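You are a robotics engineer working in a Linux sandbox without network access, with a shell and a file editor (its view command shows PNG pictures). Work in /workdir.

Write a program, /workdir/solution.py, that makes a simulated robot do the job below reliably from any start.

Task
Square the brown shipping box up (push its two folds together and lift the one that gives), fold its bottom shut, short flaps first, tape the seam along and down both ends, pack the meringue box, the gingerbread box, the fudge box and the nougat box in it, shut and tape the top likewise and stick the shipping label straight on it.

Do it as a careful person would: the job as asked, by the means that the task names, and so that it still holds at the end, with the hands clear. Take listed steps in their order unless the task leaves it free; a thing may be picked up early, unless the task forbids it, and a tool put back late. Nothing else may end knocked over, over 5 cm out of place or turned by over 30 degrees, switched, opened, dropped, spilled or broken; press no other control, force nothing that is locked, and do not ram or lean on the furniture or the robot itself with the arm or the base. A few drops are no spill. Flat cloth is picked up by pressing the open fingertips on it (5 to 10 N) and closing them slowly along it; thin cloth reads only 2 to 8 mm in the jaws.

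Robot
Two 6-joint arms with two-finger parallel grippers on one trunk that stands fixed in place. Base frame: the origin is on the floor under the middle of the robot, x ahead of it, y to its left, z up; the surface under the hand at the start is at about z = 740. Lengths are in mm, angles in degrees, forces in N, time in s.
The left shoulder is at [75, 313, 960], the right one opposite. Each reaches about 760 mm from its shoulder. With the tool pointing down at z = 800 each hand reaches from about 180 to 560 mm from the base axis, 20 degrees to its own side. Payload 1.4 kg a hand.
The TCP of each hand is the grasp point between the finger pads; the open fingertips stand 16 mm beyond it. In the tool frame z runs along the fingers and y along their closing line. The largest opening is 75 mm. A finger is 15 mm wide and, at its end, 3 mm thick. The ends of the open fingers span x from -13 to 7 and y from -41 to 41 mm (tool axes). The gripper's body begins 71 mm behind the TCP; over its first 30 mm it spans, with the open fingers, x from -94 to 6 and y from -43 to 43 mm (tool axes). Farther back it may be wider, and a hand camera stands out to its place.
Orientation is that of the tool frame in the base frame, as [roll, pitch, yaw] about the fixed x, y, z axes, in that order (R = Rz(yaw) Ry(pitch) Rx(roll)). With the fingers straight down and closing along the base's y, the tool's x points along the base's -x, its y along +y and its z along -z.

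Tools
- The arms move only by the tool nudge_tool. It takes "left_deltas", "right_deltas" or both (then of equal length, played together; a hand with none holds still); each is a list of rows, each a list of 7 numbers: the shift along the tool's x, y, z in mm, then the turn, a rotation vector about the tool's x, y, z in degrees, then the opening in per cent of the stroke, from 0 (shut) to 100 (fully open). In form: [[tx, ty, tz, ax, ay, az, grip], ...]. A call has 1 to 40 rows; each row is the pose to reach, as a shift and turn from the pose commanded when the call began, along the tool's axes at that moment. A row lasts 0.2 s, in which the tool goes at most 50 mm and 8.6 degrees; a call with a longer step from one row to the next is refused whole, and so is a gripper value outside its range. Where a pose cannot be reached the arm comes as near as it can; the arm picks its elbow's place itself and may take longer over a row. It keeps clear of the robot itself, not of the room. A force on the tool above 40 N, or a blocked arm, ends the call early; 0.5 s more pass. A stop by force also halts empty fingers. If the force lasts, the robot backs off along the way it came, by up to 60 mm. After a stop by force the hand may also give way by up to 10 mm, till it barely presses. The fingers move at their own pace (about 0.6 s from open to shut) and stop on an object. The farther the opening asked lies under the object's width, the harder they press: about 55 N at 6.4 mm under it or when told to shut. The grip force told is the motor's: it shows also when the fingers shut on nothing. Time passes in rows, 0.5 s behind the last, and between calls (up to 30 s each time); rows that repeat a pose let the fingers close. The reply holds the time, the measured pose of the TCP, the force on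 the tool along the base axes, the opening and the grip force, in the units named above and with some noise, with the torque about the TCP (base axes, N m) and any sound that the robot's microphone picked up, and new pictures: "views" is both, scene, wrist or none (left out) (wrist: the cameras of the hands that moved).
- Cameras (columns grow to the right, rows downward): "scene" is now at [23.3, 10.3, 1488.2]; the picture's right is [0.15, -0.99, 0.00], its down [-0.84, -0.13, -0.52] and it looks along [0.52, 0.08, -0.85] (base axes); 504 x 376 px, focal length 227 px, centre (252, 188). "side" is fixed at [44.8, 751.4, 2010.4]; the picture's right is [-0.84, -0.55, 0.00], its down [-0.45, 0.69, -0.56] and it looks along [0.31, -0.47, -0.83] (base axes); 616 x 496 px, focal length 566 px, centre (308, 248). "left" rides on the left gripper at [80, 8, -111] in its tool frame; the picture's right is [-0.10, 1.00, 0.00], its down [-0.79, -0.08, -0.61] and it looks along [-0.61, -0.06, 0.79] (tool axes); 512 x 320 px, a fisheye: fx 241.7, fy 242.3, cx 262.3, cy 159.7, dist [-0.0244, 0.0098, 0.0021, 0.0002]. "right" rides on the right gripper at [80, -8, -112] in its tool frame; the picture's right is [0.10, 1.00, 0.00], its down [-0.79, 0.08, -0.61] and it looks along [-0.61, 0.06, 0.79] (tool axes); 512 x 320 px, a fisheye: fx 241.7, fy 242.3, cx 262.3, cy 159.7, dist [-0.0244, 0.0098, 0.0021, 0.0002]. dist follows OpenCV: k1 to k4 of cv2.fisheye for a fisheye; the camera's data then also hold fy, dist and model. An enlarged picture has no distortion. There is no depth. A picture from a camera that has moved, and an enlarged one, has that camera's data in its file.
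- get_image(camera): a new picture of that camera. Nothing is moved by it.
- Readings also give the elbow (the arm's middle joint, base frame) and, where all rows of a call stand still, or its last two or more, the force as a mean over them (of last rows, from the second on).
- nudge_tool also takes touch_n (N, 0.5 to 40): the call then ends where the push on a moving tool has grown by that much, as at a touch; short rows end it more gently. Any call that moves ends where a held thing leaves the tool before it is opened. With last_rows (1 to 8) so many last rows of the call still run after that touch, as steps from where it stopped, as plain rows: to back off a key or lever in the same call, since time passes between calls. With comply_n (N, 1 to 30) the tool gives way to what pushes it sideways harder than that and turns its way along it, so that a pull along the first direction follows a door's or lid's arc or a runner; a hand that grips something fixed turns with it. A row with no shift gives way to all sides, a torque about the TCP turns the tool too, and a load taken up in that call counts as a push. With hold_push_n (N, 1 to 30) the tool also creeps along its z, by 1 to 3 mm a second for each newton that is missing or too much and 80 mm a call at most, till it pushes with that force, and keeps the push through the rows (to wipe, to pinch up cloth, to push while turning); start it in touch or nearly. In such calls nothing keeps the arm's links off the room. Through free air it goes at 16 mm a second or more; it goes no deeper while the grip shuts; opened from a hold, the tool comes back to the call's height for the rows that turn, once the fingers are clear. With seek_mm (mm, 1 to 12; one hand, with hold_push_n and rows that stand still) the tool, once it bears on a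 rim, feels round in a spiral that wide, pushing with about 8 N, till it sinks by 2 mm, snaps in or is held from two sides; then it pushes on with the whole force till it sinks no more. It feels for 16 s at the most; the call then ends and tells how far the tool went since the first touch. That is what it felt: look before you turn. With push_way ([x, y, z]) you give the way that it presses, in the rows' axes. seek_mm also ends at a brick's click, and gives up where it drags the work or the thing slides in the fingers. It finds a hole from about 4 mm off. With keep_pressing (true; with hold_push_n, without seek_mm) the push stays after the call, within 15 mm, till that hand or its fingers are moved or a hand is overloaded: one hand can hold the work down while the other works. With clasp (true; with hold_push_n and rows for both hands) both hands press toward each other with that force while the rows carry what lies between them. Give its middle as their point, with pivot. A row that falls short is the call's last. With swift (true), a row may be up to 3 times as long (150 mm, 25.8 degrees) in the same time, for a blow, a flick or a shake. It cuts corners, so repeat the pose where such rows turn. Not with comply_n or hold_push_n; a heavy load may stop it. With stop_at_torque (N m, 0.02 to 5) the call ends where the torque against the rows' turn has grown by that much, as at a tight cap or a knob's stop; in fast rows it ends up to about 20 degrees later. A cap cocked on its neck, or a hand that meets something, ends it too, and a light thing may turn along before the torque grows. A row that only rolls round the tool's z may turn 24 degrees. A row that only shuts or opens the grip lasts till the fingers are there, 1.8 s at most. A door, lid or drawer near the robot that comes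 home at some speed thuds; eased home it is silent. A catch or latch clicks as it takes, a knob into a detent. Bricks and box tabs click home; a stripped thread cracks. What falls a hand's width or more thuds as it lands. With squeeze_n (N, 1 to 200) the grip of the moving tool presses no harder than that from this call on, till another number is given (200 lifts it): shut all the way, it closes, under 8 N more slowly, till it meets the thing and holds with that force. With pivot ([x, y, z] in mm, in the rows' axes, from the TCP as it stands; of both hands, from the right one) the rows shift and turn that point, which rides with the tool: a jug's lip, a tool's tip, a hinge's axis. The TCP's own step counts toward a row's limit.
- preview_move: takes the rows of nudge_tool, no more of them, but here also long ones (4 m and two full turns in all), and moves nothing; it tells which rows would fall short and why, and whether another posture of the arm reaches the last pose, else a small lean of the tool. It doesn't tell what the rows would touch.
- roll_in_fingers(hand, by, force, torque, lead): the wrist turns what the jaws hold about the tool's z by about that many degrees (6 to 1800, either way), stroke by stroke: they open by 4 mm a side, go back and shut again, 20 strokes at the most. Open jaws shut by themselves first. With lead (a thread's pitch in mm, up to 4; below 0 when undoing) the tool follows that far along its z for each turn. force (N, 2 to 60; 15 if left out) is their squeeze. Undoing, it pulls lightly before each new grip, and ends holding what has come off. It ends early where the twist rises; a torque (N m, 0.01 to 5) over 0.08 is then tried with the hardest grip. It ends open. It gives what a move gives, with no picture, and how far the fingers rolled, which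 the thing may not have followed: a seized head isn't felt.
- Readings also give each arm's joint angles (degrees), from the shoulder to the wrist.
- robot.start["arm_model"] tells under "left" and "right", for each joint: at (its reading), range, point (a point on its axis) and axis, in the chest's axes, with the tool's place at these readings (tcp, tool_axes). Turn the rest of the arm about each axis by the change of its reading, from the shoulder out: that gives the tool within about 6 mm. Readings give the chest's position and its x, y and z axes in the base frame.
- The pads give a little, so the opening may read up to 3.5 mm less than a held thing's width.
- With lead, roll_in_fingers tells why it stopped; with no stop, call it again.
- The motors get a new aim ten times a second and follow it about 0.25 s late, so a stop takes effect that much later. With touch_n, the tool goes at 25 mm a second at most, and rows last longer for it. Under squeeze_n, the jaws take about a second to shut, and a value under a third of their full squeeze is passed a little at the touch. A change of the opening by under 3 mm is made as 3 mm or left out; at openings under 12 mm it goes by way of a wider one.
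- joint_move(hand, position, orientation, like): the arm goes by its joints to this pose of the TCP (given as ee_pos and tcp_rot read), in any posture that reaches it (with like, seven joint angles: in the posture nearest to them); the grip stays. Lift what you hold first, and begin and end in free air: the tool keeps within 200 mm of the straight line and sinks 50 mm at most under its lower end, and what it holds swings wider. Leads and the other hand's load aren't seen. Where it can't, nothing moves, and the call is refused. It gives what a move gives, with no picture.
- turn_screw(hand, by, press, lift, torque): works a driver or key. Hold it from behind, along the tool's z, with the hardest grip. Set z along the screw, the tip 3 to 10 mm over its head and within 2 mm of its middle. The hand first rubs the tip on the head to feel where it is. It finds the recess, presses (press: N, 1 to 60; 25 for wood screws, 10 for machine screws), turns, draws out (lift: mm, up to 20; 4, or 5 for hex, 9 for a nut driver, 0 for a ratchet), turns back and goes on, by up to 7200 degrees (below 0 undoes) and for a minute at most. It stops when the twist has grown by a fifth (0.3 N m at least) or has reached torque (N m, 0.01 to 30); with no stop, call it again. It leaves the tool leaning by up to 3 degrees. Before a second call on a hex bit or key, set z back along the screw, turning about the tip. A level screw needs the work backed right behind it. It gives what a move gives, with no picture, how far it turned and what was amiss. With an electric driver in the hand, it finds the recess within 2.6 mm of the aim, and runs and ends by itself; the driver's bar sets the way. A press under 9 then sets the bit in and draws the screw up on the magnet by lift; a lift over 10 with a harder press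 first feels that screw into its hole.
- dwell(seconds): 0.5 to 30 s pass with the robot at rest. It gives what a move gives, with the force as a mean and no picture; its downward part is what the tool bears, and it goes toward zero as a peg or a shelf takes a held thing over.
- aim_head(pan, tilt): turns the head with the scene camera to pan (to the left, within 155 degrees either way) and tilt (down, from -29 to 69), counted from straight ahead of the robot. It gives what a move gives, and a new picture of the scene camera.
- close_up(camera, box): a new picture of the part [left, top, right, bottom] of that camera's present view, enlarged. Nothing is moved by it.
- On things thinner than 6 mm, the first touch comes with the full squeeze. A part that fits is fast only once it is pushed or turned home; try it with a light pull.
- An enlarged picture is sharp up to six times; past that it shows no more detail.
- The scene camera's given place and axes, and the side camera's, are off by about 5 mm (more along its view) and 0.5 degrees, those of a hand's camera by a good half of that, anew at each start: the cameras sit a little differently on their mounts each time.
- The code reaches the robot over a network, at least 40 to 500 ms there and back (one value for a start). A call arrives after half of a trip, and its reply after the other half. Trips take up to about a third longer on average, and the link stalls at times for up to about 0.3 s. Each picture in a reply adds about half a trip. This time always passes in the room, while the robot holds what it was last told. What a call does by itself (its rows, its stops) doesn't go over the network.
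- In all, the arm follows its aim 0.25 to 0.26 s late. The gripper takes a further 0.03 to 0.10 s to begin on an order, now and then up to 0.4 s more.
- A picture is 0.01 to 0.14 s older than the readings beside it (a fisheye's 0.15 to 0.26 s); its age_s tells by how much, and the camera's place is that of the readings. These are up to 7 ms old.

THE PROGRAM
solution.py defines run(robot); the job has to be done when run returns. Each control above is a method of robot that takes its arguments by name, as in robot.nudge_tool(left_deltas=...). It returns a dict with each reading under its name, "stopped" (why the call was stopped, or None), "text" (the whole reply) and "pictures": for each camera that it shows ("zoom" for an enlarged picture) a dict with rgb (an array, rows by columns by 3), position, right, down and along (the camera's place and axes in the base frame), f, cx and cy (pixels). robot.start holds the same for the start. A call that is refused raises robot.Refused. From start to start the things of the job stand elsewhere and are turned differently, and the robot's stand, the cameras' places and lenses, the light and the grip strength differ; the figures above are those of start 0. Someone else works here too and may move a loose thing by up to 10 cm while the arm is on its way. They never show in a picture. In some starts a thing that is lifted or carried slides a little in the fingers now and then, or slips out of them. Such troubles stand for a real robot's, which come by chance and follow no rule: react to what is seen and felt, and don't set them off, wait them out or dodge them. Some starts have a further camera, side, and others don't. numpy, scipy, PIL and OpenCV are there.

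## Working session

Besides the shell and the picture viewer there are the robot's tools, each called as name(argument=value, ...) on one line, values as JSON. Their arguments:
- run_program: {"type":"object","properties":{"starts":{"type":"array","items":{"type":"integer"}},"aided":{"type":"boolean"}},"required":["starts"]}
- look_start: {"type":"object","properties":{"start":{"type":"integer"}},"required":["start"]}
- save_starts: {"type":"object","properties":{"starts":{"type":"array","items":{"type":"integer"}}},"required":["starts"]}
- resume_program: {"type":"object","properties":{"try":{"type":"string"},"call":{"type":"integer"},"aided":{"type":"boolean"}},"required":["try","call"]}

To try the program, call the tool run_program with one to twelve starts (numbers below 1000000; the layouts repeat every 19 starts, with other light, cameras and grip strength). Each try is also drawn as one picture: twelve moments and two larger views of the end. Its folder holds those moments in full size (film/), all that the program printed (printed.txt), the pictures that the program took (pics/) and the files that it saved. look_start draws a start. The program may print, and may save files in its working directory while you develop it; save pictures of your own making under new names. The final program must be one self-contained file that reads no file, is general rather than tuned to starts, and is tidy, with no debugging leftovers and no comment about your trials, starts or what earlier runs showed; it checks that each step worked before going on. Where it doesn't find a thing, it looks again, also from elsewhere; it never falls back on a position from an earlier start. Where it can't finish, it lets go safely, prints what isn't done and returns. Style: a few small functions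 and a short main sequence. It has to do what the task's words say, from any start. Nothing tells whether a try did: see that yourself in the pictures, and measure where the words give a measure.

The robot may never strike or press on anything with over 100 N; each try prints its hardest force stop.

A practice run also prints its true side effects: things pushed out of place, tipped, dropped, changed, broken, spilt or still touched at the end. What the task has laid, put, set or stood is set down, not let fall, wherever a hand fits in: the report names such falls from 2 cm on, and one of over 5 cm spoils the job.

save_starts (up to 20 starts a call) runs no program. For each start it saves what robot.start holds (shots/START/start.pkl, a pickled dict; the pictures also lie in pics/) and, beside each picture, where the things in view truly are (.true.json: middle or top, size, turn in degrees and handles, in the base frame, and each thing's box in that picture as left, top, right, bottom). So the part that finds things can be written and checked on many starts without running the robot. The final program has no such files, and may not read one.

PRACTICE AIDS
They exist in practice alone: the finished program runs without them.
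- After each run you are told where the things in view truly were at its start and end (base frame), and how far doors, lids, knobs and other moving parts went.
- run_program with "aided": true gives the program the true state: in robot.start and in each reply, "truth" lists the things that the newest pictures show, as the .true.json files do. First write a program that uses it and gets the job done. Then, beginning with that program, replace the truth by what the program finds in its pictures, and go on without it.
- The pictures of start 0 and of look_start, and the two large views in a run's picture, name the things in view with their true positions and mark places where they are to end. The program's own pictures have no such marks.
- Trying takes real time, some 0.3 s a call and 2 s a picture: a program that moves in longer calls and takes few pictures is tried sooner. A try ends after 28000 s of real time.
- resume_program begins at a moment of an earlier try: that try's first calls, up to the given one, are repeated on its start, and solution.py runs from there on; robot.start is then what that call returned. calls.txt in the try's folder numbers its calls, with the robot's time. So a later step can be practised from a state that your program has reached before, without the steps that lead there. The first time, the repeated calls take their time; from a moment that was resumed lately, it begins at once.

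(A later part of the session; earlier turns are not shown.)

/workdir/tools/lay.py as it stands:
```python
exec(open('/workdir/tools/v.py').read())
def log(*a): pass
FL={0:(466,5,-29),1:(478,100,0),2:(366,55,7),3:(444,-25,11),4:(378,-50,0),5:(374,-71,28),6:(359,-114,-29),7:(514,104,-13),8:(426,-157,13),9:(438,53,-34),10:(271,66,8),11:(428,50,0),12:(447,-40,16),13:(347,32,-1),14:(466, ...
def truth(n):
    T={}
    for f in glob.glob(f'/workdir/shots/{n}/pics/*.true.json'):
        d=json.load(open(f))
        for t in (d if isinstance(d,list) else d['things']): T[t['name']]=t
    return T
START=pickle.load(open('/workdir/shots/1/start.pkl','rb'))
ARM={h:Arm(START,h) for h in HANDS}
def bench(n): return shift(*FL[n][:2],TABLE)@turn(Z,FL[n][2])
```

```bash
cd /workdir; cat tools/dry.py
```

```text
exec(open('/workdir/tools/lay.py').read())
import collections,inspect,os
GUNS={6:(389,-410,18),7:(387,-248,20),8:(486,-410,-6),9:(413,-232,-4),12:(420,-330,0),17:(505,-290,0)}
for n in range(114,124):
    s,r,z,w,q=pickle.load(open(f'/workdir/runs/085_start{n}/out.pkl','rb'))
    if n%19 in GUNS:
        G=locate(Edges(z[2]),SHAPES[GUN].lines,spot(z[2],SHAPES[GUN])[0][0],(8,8,0,0,0,8),SHAPES[GUN].solids)[0];GUNS[n%19]=(*G[:2,3],heading(G[:3,0]))
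EASEL=670
def layout(n):
    T=truth(n);L={}
    for k in SWEETS: L[k]=shift(*T[k]['centre'][:2],TABLE)@turn(Z,T[k]['yaw'])
    L[LABEL]=shift(*T[LABEL]['centre'])@turn(Z,T[LABEL]['yaw']+90)
    g=GUNS.get(n) or (*T['red tape gun']['handles'][0][:2],T['red tape gun']['yaw'])
    L[GUN]=shift(*g[:2],TABLE+29)@turn(Z,g[2]);return L
def dev(*a): pass
def unreach(*a): pass
def check(*a): pass
def confirm(*a): pass
def find(rig,name): return rig.places[name]
def find_lying(rig,skews):
    if skews==SKEWS: return rig.places[BOX],(90 if rig.erected else 3)
    if skews[0]==55: rig.erected=True
    return rig.places[BOX],skews[0]
def search(rig,shapes): return 96,rig.places[BOX],None
def find_box(rig,lower,*ups):
    upper=ups[0] if len(ups)!=2 else ups[1] if ups[1] in(HALF,CREASED) else ups[0]
    S=rig.places[BOX]@shift(z=TABLE+(LID if lower==SHUT else BRIM)-rig.places[BOX][2,3])
    return rig.remember(BOX,S,None,[box_room(upper)]),upper
def see_gun(rig,side): return rig.pose(side)@inv(rig.arms[side].grasp)
def tape_gaps(*a): return 0
def label_shows(rig,g,s): return g,0.7
class Dry(Rig):
    def __init__(s,n):
        s.robot=type('R',(),{'start':START});Rig.__init__(s,s.robot);s.erected=False;s.worst={};s.step='';s.notes=[]
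        for a in s.arms.values(): a.read=a.goal=a.told=PARKED.copy()
        for k,T in layout(n).items(): s.remember(k,T,SHAPES[k])
        s.remember(BOX,bench(n),lying(3))
    def rest(s,*a): pass
    def settle(s,*a): pass
    def bear(s,p,f): s.move(p);return dict.fromkeys(p,np.eye(4))
    def touch(s,p): s.move(p);return dict.fromkeys(p,1)
    def grip(s,o,squeeze=0):
        for h,v in o.items(): s.arms[h].grip=v/.75
    def bad(s,k,v,lim):
        if v<lim:
            f=[f for f in inspect.stack(0) if 'src/' in f.filename and 'c_robot' not in f.filename][0]
            key=(s.step,k)
            if v<s.worst.get(key,(99,))[0]: s.worst[key]=(v,f'{f.function}:{f.lineno}')
    def play(s,commands,**o):
        for i in range(len(next(iter(commands.values())))):
            for h in commands: s.arms[h].read=QS[h].pop(0)
            B={h:a.balls(a.read) for h,a in s.arms.items()}
            for h in commands:
                a=s.arms[h];b=B[h]
                for k,bl in s.rooms.items():
                    if k not in(BOX,a.thing,s.target) or 0: s.bad(h[0]+'-'+k[:3],clearance(b,bl),6)
                s.bad(h[0]+'-easel',clearance(b,[block(shift(EASEL,0,TABLE)@turn(Y,30),(0,-450,0),(300,450,300))]),0)
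                s.bad(h[0]+'-trunk',clearance(b[13:],TRUNK),5)
                s.bad(h[0]+'-limit',np.minimum(a.read-a.limits[0],a.limits[1]-a.read).min(),2)
                s.bad(h[0]+'-table',(b[:,2]-b[:,3])[:len(b)-len(a.held)].min()-TABLE,-16)
            l,r=(B[h][:len(B[h])-len(s.arms[h].held)] for h in HANDS)
            s.bad('arms',(np.linalg.norm(l[:,None,:3]-r[:,:3],axis=2)-l[:,3:]-r[:,3]).min(),10)
        for h in commands: s.arms[h].told=commands[h][-1]
QS={h:[] for h in HANDS};RIG=[None]
_cmd,_solve=Arm.command,Arm.solve
def command(a,q):
    QS['left' if a is RIG[0].arms['left'] else 'right'].append(q);return _cmd(a,q)
Arm.command=command
def unreach(side,miss,*q):
    RIG[0].bad(side[0]+'-reach',-(q[1] if miss=='travel' else miss),-1)
def log(*a):
    if not isinstance(a[0],str): return
    if a[0]=='room': RIG[0].notes.append(str(a[1:]))
    if a[0]=='easiest' and a[-1]>float(os.environ.get('E',12)): RIG[0].notes.append('%s %s %.0f'%(RIG[0].step,*a[2:]))
def dry(n,steps):
    g=RIG[0]=Dry(n)
    for i,(name,step,*a) in enumerate(STEPS):
        if i<3 or i>max(steps): continue
        g.step='%d%s'%(i,step.__name__[:6]);g.target={pack:a and a[0],stick_label:LABEL,tape:GUN,put_gun:GUN}.get(step)
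        if i in steps: step(g,*a)
        else:
            if step==square_up: g.remember(BOX,g.places[BOX]@shift(y=-146),lying(90))
            elif step==pack: g.rooms.pop(a[0])
            elif step!=put_gun: g.remember(BOX,station(g,*(TAPING if step in(fold_long,tape,turn_over) else FOLDING),BRIM if i<9 else LID),None,[box_room()])
    return g
if __name__=='__main__' and len(sys.argv)>1:
    for n in eval(sys.argv[1]):
        g=dry(n,eval(sys.argv[2]) if len(sys.argv)>2 else range(30))
        print(n,'; '.join(f'{s} {k} {v:.0f} {w}' for (s,k),(v,w) in g.worst.items()),g.notes or '',flush=True)
```

```bash
cd /workdir && cat src/f_clasp.py src/g_flaps.py
```

```text
# ---------------------------------------------------------------- turning the box

def upend(rig, hold, half, landing, sweep, roll):
    """Clasp the box between shut tips off its middle and lift it, so that it swings round under them.

    hold and landing are frames midway between the tips, which are half apart from them along y;
    sweep is how far the box's corners lie from there, and roll how far it rolls on over the edge that lands first.
    """
    def tips(T, tilt, gap=0):
        return {side: T @ shift(y=way * (half + CARD + 2 + gap)) @ turn(Y, tilt) @ hand((0, 0, 0), -45 * way, 0)
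                for side, way in WAYS.items()}

    def carry(T, tilt, force, speed, height=None):
        T = T if height is None else shift(z=TABLE + height - T[2, 3]) @ T
        rig.move(tips(T, tilt), speed, {side: -way * force * T[:3, 1] for side, way in WAYS.items()})

    first = easiest((45, 55, 35, 65), lambda tilt: max(
        rig.trouble(side, [T], rig.around(BOX), 0) for side, T in tips(hold, tilt, 20).items()))
    rig.grip(dict.fromkeys(HANDS, 0))
    rig.travel({side: shift(z=70) @ T for side, T in tips(hold, first, 35).items()})
    confirm(rig, BOX)
    rig.move(tips(hold, first, 20), 100)
    rig.settle(*HANDS)
    carry(hold, first, 0, 40)
    carry(hold, first, 7, 40)
    dev(rig, "clasp")
    above = landing @ shift(-roll)
    carry(between(hold, above, 0.3), 45, 7, 40, sweep - 25)
    dev(rig, "lift!")
    carry(between(hold, above, 0.6), 45, 7, 25, sweep + 12)
    rig.rest(2)
    carry(above, 72, 6, 40, sweep + 12)
    dev(rig, "turned!")
    carry(between(above, landing, 0.2), 72, 6, 30, sweep - 3)
    carry(landing, 72, 6, 30, sweep - 3 - roll / 3)
    dev(rig, "lower")
    carry(shift(z=-6) @ landing, 72, 5, 30)
    dev(rig, "down")
    carry(shift(z=-3) @ landing, 72, 0, 60)
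    rig.move(tips(landing, 72, 25), 60)
    rig.move({side: shift(z=70) @ T for side, T in tips(landing, 60, 60).items()})


def turn_over(rig):
    """Turn the box end over end, from its open flaps onto its taped bottom."""
    seat, _ = find_box(rig, OPEN, SHUT)
    spot, across = station(rig, TAPING[0] - 25, TAPING[1], LID), turn(Z, -90)
    upend(rig, seat @ across @ shift(-25, 0, -37), SHORT, spot @ across @ shift(25, 0, 39), 167, 75)
    rig.remember(BOX, spot @ shift(y=-25), standing(OPEN, SHUT), [box_room()])
    rig.park()
    find_box(rig, SHUT, OPEN)

# ---------------------------------------------------------------- the flaps

# Pinches of a long flap: its wall, how far left of its middle, and how steep.
FAR, NEAR, UPRIGHT, HOIST = (2, 84, 22), (0, 84, 22), (0, 25, 62), (2, 25, 62)


def pinching(seat, pinch, angle=0, out=0, above=0):
    """The left hand on a long flap that is folded by this angle."""
    wall, along, pitch = pinch
    return seat @ STANDING @ flap_frame(wall, angle) @ hand(((wall - 1) * (along + out), 0, 52 + above), 90 * wall, pitch)


def shut_on_flap(rig):
    rig.grip({"left": 0})
    dev(rig, "pinch %.1f" % rig.opening("left"))
    check(1.2 < rig.opening("left") < 7, "the fingers missed the flap")


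def take_flap(rig, seat, pinch, angle):
    rig.grip({"left": 36})
    rig.travel({"left": pinching(seat, pinch, angle, 15, 55)})
    rig.settle("left")
    rig.move({"left": pinching(seat, pinch, angle)}, 50)
    rig.settle("left")
    shut_on_flap(rig)


def bend(rig, seat, pinch, first):
    """Roll a pinched long flap in as far as the arm allows; returns that angle."""
    angle = next((a for a in range(78, 54, -4) if rig.arms["left"].strain(pinching(seat, pinch, a)) < 9), 54)
    rig.move({"left": [pinching(seat, pinch, a) for a in np.linspace(first, angle, 6)]}, 60, {"left": -5 * Z})
    dev(rig, "bent %d" % angle)
    return angle


def leave_flap(rig, seat, pinch, angle):
    rig.ease({"left": pinching(seat, pinch, angle)})
    rig.grip({"left": 26})
    off = pinching(seat, pinch, angle, 32, 12) if pinch in (FAR, NEAR) else pinching(seat, pinch, angle, 10, 25)
    rig.move({"left": [off, shift(z=40) @ pinching(seat, pinch, angle / 2, 35, 20)]}, 100)


def drag(rig, seat, spot, pinch, angle):
    """Drag the box to a spot by its pinched flap, and let go."""
    rig.ease({"left": [shift(z=8) @ pinching(between(seat, spot, t), pinch, angle) for t in np.linspace(0, 1, 5)]}, 50)
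    rig.reach({"left": pinching(spot, pinch, angle)}, most=4)
    dev(rig, "moved!")
    leave_flap(rig, spot, pinch, angle)
    rig.remember(BOX, spot, rig.shapes[BOX], [box_room()])
    rig.park()


def stand_up(rig):
    """Tip the squared box up by its upper long flap, and stand it on its other end."""
    def tipped(angle):
        upper_wall = shift(0, SHORT - 2 * SHORT * cos(skew), 2 * SHORT * sin(skew) + CARD)
        return bench @ turn(Y, angle, BRIM * X) @ upper_wall @ shift(z=-SHORT) @ turn(Y, -90)

    def forked(angle, above=0):
        return frame(pinching(tipped(angle), HOIST, 0, 0, above)[:3, 3], pinching(tipped(30), HOIST)[:3, :3])

    def hanging(t):
        seat, angle = between(tipped(30), spot, t), 30 + 60 * t
        seat[2, 3] = TABLE + (SHORT + CARD) * cos(angle) + BRIM * sin(angle) + 18
        return seat

    skew, bench, _ = search(rig, {0: standing(OPEN, OPEN), **{skew: lying(skew) for skew in (90, 84, 96)}})
    if skew:
        rig.remember(BOX, bench, lying(skew))
        spot = station(rig, *FOLDING, BRIM)
        rig.grip({"left": 50})
        rig.travel({"left": shift(z=50) @ forked(0, 65)})
        confirm(rig, BOX)
        rig.move({"left": forked(0, 55)}, 100)
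        rig.settle("left")
        rig.move({"left": [forked(angle) for angle in (0, 10, 20, 30)]}, 60)
        rig.settle("left")
        dev(rig, "tipped")
        shut_on_flap(rig)
        rig.move({"left": [pinching(hanging(t), HOIST) for t in np.linspace(0, 1, 7)]}, 70, {"left": 1.5 * Z})
        dev(rig, "hangs!")
        drag(rig, spot, spot, HOIST, 0)
    find_box(rig, OPEN, OPEN)


def bring_box(rig, place, lower, *uppers):
    """Find the box, and drag it to a station unless it is there; returns its seat and its flaps' angles."""
    for _ in range(3):
        seat, upper = find_box(rig, lower, *uppers)
        spot, angle = station(rig, *place, seat[2, 3] - TABLE), upper[0]
        if angle > 75 or (np.abs((spot - seat)[:2, 3]) < (18, 28)).all() and apart(seat, spot)[1] < 7:
            return seat, upper
        pinch = NEAR if angle > 25 else UPRIGHT
        take_flap(rig, seat, pinch, angle)
        drag(rig, seat, spot, pinch, angle)
    raise Miss("the box can't be brought to its place")


def fold_short(rig, lower):
    """Fold both short flaps together, so that their pushes cancel, and hold them far in till the creases set."""
    def hands(angle, gap=0):
        return {side: seat @ hand(at(STANDING @ flap_frame(wall, angle), (0, -CARD - gap, 58)), 0, pitch, lean=lean)
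                for side, wall, pitch, lean in (("left", 3, 68, -26), ("right", 1, 60, 26))}

    seat, upper = bring_box(rig, FOLDING, lower, OPEN, TUCKED)
    first = max(min(upper[1::2]), 0)
    rig.grip(dict.fromkeys(HANDS, 0))
    rig.travel({side: shift(z=55) @ T for side, T in hands(first, 18).items()})
    confirm(rig, BOX)
    rig.move(hands(first, 18), 100)
    rig.settle(*HANDS)
    rig.move(hands(first), 40)
    angles = [first] + [a for a in (10, 20, 30, 45, 60, 75, 90, 105, 120, 132, 136) if a > first]
    for before, angle in zip(angles, angles[1:]):
        swivels = {side: turn(way * seat[:3, 0], angle - before) for side, way in WAYS.items()}
        rig.move(hands(angle), 40, {side: at(swivels[side], rig.arms[side].firmer(9)) for side in HANDS})
        if angle in (30, 90, 120): dev(rig, "f%d" % angle)
    rig.rest(15)
    dev(rig, "held!")
    rig.ease(hands(96), 40)
    rig.move({side: frame(way * 60 * seat[:3, 1] + 130 * Z) @ rig.goal(side) for side, way in WAYS.items()})
    rig.park()
    check(min(find_box(rig, lower, OPEN, TUCKED)[1][1::2]) > 68, "the short flaps don't stay in")


def crease_far(rig, seat, angle):
    """Crease the far long flap, while the right hand keeps the short flaps from jamming it."""
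    holder = seat @ hand((-22, 0, DEEP - 4), 0, 60)
    rig.travel({"right": shift(z=25) @ holder @ shift(z=-100)})
    confirm(rig, BOX)
    rig.move({"right": shift(z=10) @ holder @ shift(z=-40)})
    rig.settle("right")
    rig.reach({"right": holder})
    take_flap(rig, seat, FAR, angle)
    angle = bend(rig, seat, FAR, angle)
    rig.ease({"right": shift(z=45) @ holder @ shift(z=-60)}, 120)
    rig.move({"left": pinching(seat, FAR, 0.6 * angle)}, 40, {"left": FREE})
    leave_flap(rig, seat, FAR, 0.6 * angle)
    rig.park()


def crease_near(rig, seat, upper):
    """Crease the near long flap, while the right hand keeps the far one flat; then drag the box to where it is taped."""
    def presser(angle, gap=0):
        return seat @ hand(at(STANDING @ flap_frame(2, angle), (-10, -CARD - gap, 60)), 0, 63)

    take_flap(rig, seat, NEAR, upper[0])
    rig.travel({"right": shift(z=45) @ presser(upper[2])})
    rig.settle("right")
    rig.move({"right": presser(upper[2])}, 40)
    rig.move({"right": [presser(angle) for angle in np.linspace(upper[2], 90, 4)]}, 40, {"right": -7 * Z})
    rig.reach({"right": presser(90)}, {"right": -11 * Z})
    dev(rig, "flat!")
    angle = bend(rig, seat, NEAR, upper[0])
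    rig.move({"right": presser(90)}, 40, {"right": -5 * Z})
    rig.ease({"right": [presser(70), presser(52, 5), presser(52, 5) @ shift(z=-80)]})
    dev(rig, "rightoff")
    rig.rest(5)
    drag(rig, seat, station(rig, *TAPING, seat[2, 3] - TABLE), NEAR, 0.6 * angle)


def fold_long(rig, lower):
    seat, upper = bring_box(rig, FOLDING, lower, TUCKED, HALF, CREASED)
    rig.grip({"right": 75})
    if upper[2] < 28:
        crease_far(rig, seat, upper[2])
        seat, upper = bring_box(rig, FOLDING, lower, TUCKED, HALF)
        check(upper[2] > 28, "the far long flap doesn't stay in")
    crease_near(rig, seat, upper)
    check(min(find_box(rig, lower, HALF, CREASED)[1]) > 28, "the near long flap doesn't stay in")
```

```bash
cd /workdir && cat src/i_tape.py src/k_label.py
```

```text
# ---------------------------------------------------------------- taping

# A seam frame lies on the middle of the seam: x toward the end nearer the robot, z up.
END, RIM = LONG + CARD, 12.0     # where the end walls are, and the roller's radius


def hold_shut(rig, seat):
    """Press both long flaps down with the left hand's two fingers."""
    holder = seat @ hand((0, 78, LID), -90, 62)
    aside = frame(-5 * seat[:3, 0])
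    rig.grip({"left": 72})
    rig.travel({"left": aside @ shift(z=85) @ holder})
    confirm(rig, BOX)
    rig.settle("left")
    rig.move({"left": aside @ shift(z=45) @ holder}, 40)
    rig.move({"left": shift(z=20) @ holder}, 40, {"left": -10 * Z})
    rig.arms["left"].grip = 64
    rig.move({"left": holder}, 40, {"left": -20 * Z})
    rig.rest()
    height = rig.pose("left")[2, 3] - holder[2, 3]
    dev(rig, "shut! %.1f" % height)
    check(height < 12, "the long flaps don't go down")
    rig.move({"left": rig.pose("left")}, 30, {"left": -20 * Z - 4.5 * seat[:3, 1]})


def hold_down(rig, seat):
    """Press on the taped top with the left hand's tips, so that the box stays while its end is taped."""
    presser = seat @ hand((58, 15, LID + 2), -160, 62, -60)
    rig.grip({"left": 0})
    rig.travel({"left": shift(z=45) @ presser})
    rig.settle("left")
    rig.move({"left": presser}, 40)
    rig.bear({"left": presser}, {"left": -12 * Z})


def let_go(rig, away):
    rig.ease({"left": [rig.goal("left"), shift(z=30) @ rig.goal("left") @ shift(z=-away)]})
    rig.park("left")


def run_tape(rig, seat, force):
    """Roll the tape up the far end, along the seam and down the near end, and cut it there."""
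    seam, arm, wall = seat @ shift(z=LID) @ turn(Z, 90), rig.arms["right"], END + RIM

    def pose(s, z, slope):
        """The hand, with the roller at (s, z) and the handle rising at this slope behind it."""
        return seam @ aim((s, 0, z), Y, (-cos(slope), 0, -sin(slope))) @ frame(-ROLLER) @ arm.grasp

    def roller():
        return at(inv(seam) @ rig.pose("right"), arm.point)

    def note(*a):
        log(np.array(a, float), roller(), "trim", seam[:3, :3].T @ arm.trim, rig.sounds.count("rip"), rig.sounds.count("snap"), "L", at(inv(seam), rig.pose("left")[:3, 3]), *((seam[:3, :3].T @ rig.last[h + "_force"]).round() for h in HANDS))

    def bring(s, z, slope, ahead=0, down=0, within=2):
        rig.reach({"right": pose(s, z, slope)}, {"right": seam[:3, :3] @ (ahead, 0, -down)}, within=within)
        note(s, z, slope, ahead, down)

    def hover(s, z, slope):
        rig.ease({"right": pose(s, z, slope)}, 40)
        rig.settle("right")
        note(s, z, slope)

    def roll(s, z, slope, ahead=0, down=0):
        press = seam[:3, :3] @ (ahead, 0, -down)
        rig.move({"right": pose(s, z, slope)}, 30, {"right": press + arm.trim})
        note(s, z, slope, ahead, down)
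        check(arm.catch_up(press, 6) < 35 and unit(press) @ seam[:3, :3] @ (roller() - (s, 0, z)) < 25,
              "the roller has left its track")

    def land(s):
        """Set the roller on the top, as near to its edge as it stays."""
        for s in (s, s + 10):
            hover(s, RIM + 9, 97)
            bring(s, RIM, 97, 0, 2, within=3)
            bring(s, RIM, 97, 0, 6, within=3)
            if roller()[2] > 0:
                return bring(s, RIM, 97, 0, force, within=3)
            hover(far - 8, 24, 97)
        raise Miss("the roller finds no footing on the top")

    def lean_on(s, z, slope, way):
        """Press the roller on an end wall, harder and harder; returns where it feels the wall."""
        felt = []
        for ahead in (2, 4, 6, force - 2):
            bring(s, z, slope, way * ahead, within=4)
            felt.append(roller()[0] - 1.3 * way * ahead)
            if abs(felt[-1] - s) > 22:
                dev(rig, "slides!")
                rig.ease({"right": pose(s - 25 * way, z, slope)})
                raise Miss("the box slides away from the roller")
        return felt[-1]

    rig.travel({"right": pose(-wall - 35, 10, 97)})
    hold_shut(rig, seat)
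    hover(-wall - 22, -68, 97)
    dev(rig, "before!")
    rig.sounds = ""
    far = lean_on(-wall, -68, 97, 1)
    for z in (-57, -46, -35, -24, -13):
        roll(far, z, 97, force - 2)
    dev(rig, "wall1!")
    check("rip" in rig.sounds, "the tape doesn't take")
    bring(far, -8, 97, 5, within=4)
    bring(far - 1, -6, 97, 0.01, within=4)
    rig.press("left", -14 * Z)
    hover(far - 2, RIM + 9, 97)
    land(far + 31)
    for s in range(-87, 107, 12):
        roll(s, RIM, np.interp(s, (-99, -20, 50, 100), (97, 72, 55, 47)), 0, force)
        if s == -39:
            dev(rig, "mid!")
            let_go(rig, 40)
        if s == 93:
            hold_down(rig, seat)
    bring(106, RIM + 1, 47, 0, 0.01, within=4)
    rig.press("left", -20 * Z + 4.5 * seat[:3, 1])
    hover(wall + 14, RIM + 4, 47)
    hover(wall + 12, -15, 47)
    near = lean_on(wall, -15, 47, -1)
    for z in (-27, -40, -53, -66):
        roll(near, z, 47, 2 - force)
    dev(rig, "down!")
    for slope in (53, 59):
        bring(near, -66, slope, -6, within=4)
    rig.ease({"right": [pose(wall + 30, -66, 60), pose(wall + 30, 40, 60)]}, 40)
    let_go(rig, 0)


def tape_gaps(rig, seat):
    """How many centimetres of the seam and of the near end show no tape."""
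    picture, seam = rig.look(at(seat, 30 * Z), 150), seat @ shift(z=LID) @ turn(Z, 90)
    line = [(s, 0) for s in range(-100, 105, 10)] + [(END, z) for z in (-12, -22, -32)]
    tint = tints(picture, at(seam, [[(s, y, z) for y in (-12, -8, 8, 12, -44, -36, 36, 44)] for s, z in line]))
    orange = tint[..., 0] - tint[..., 1]
    contrast = orange[:, :4].mean(1) - orange[:, 4:].mean(1)
    log("tape", (100 * contrast).round())
    return np.sum(contrast < 0.07)


def tape(rig, lower):
    """Tape the upper end; where that leaves gaps, once more and harder."""
    seat, _ = bring_box(rig, TAPING, lower, CREASED, SHUT)
    for force in (11, 14):
        hold_gun(rig, WIELD)
        run_tape(rig, seat, force)
        rig.park()
        seat, _ = find_box(rig, lower, SHUT)
        if tape_gaps(rig, seat) < 2:
            return
    raise Miss("the tape has gaps")

# ---------------------------------------------------------------- the label

def take_label(rig, spot):
    """Pinch the label's free end at a slant, in a grasp that also suits its spot, and peel it off the feeder."""
    def way(grasp):
        places = (-40, 35), (-35, -8), (0, -8), (0, 0), (3, 25), (10, 55), (-20, 100)
        return [label @ shift(x, 0, z) @ grasp for x, z in places]

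    label = find(rig, LABEL)
    grasps = [hand((-41, 0, 12.5), 0, 30, roll) @ turn(Y, veer) for veer in (0, -15, 15, -30, 30) for roll in (-90, 90)]
    grasp = easiest(grasps, lambda grasp: rig.trouble("left", way(grasp) + [spot @ grasp], rig.around(LABEL, BOX), 42))
    above, before, under, on, *peeling = way(grasp)
    rig.grip({"left": 42})
    rig.travel({"left": above})
    rig.move({"left": before}, 80)
    confirm(rig, LABEL)
    rig.settle("left")
    rig.move({"left": under}, 30)
    rig.settle("left")
    rig.grip({"left": 14})
    rig.move({"left": on}, 30)
    rig.settle("left")
    rig.grip({"left": 0})
    dev(rig, "pinch! %.1f" % rig.opening("left"), label[:3, 3], 110)
    rig.arms["left"].hold(LABEL, grasp, [(x, 0, 0, 38) for x in (-19, 19)])
    rig.move({"left": peeling}, 30)
    rig.park()
    if label_shows(rig, label, 25)[1] > 0.75:
        rig.arms["left"].hold()
        raise Miss("the label stayed on the feeder")


def label_shows(rig, guess, spread):
    """Where a label lies near a guess, and how well its edges show."""
    T, fit = locate(Edges(rig.look(guess[:3, 3], 110)), SHAPES[LABEL].lines, guess, (spread, spread, 0, 0, 0, 20))
    log("label", (inv(guess) @ T)[:3, 3], round(apart(T, guess)[1], 1), round(fit, 2))
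    return T, fit


def lay_label(rig, label):
    """Lay the held label down, far end first, and press it on with the right hand's tips."""
    def held(x, z):
        return label @ shift(x, 0, z) @ grasp

    def dab(x):
        T = label @ hand((x, 0, 0), 60, 60)
        rig.ease({"right": [rig.goal("right"), shift(z=max(T[2, 3] + 16 - rig.goal("right")[2, 3], 0)) @ rig.goal("right")]})
        rig.move({"right": shift(z=14) @ T}, 80)
        rig.settle("right")
        rig.move({"right": T}, 30)
        rig.reach({"right": T}, {"right": -10 * Z})
        dev(rig, "dab", None, 110)

    grasp = rig.arms["left"].grasp
    rig.grip({"right": 0})
    rig.travel({"left": held(22, 100)})
    confirm(rig, BOX)
    for x, z in ((22, 62), (19, 50), (10, 30), (3, 12), (0, 2)):
        rig.move({"left": held(x, z)}, 30)
        rig.settle("left")
    dev(rig, "laid!", None, 130)
    rig.travel({"right": label @ hand((38, 0, 60), 60, 60)})
    dab(38)
    dab(5)
    rig.grip({"left": 13})
    rig.arms["left"].hold()
    rig.move({"left": [held(-35, 4), held(-50, 70)]}, 30)
    rig.park("left")
    dab(-38)
    rig.ease({"right": [rig.goal("right"), shift(z=40) @ rig.goal("right")]})
    rig.park()


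def stick_label(rig):
    """Stick the label on the left half of the top, along the seam."""
    middle_of_half = shift(SHORT / 2, 0, LID) @ turn(Z, -90)
    if rig.arms["left"].thing != LABEL:
        take_label(rig, rig.places[BOX] @ middle_of_half)
    lay_label(rig, find_box(rig, SHUT, SHUT)[0] @ middle_of_half)
    aimed = find_box(rig, SHUT, SHUT)[0] @ middle_of_half
    label, fit = label_shows(rig, aimed, 25)
    check(fit > 0.6 and apart(label, aimed)[1] < 8, "the label doesn't lie straight on the box")
```

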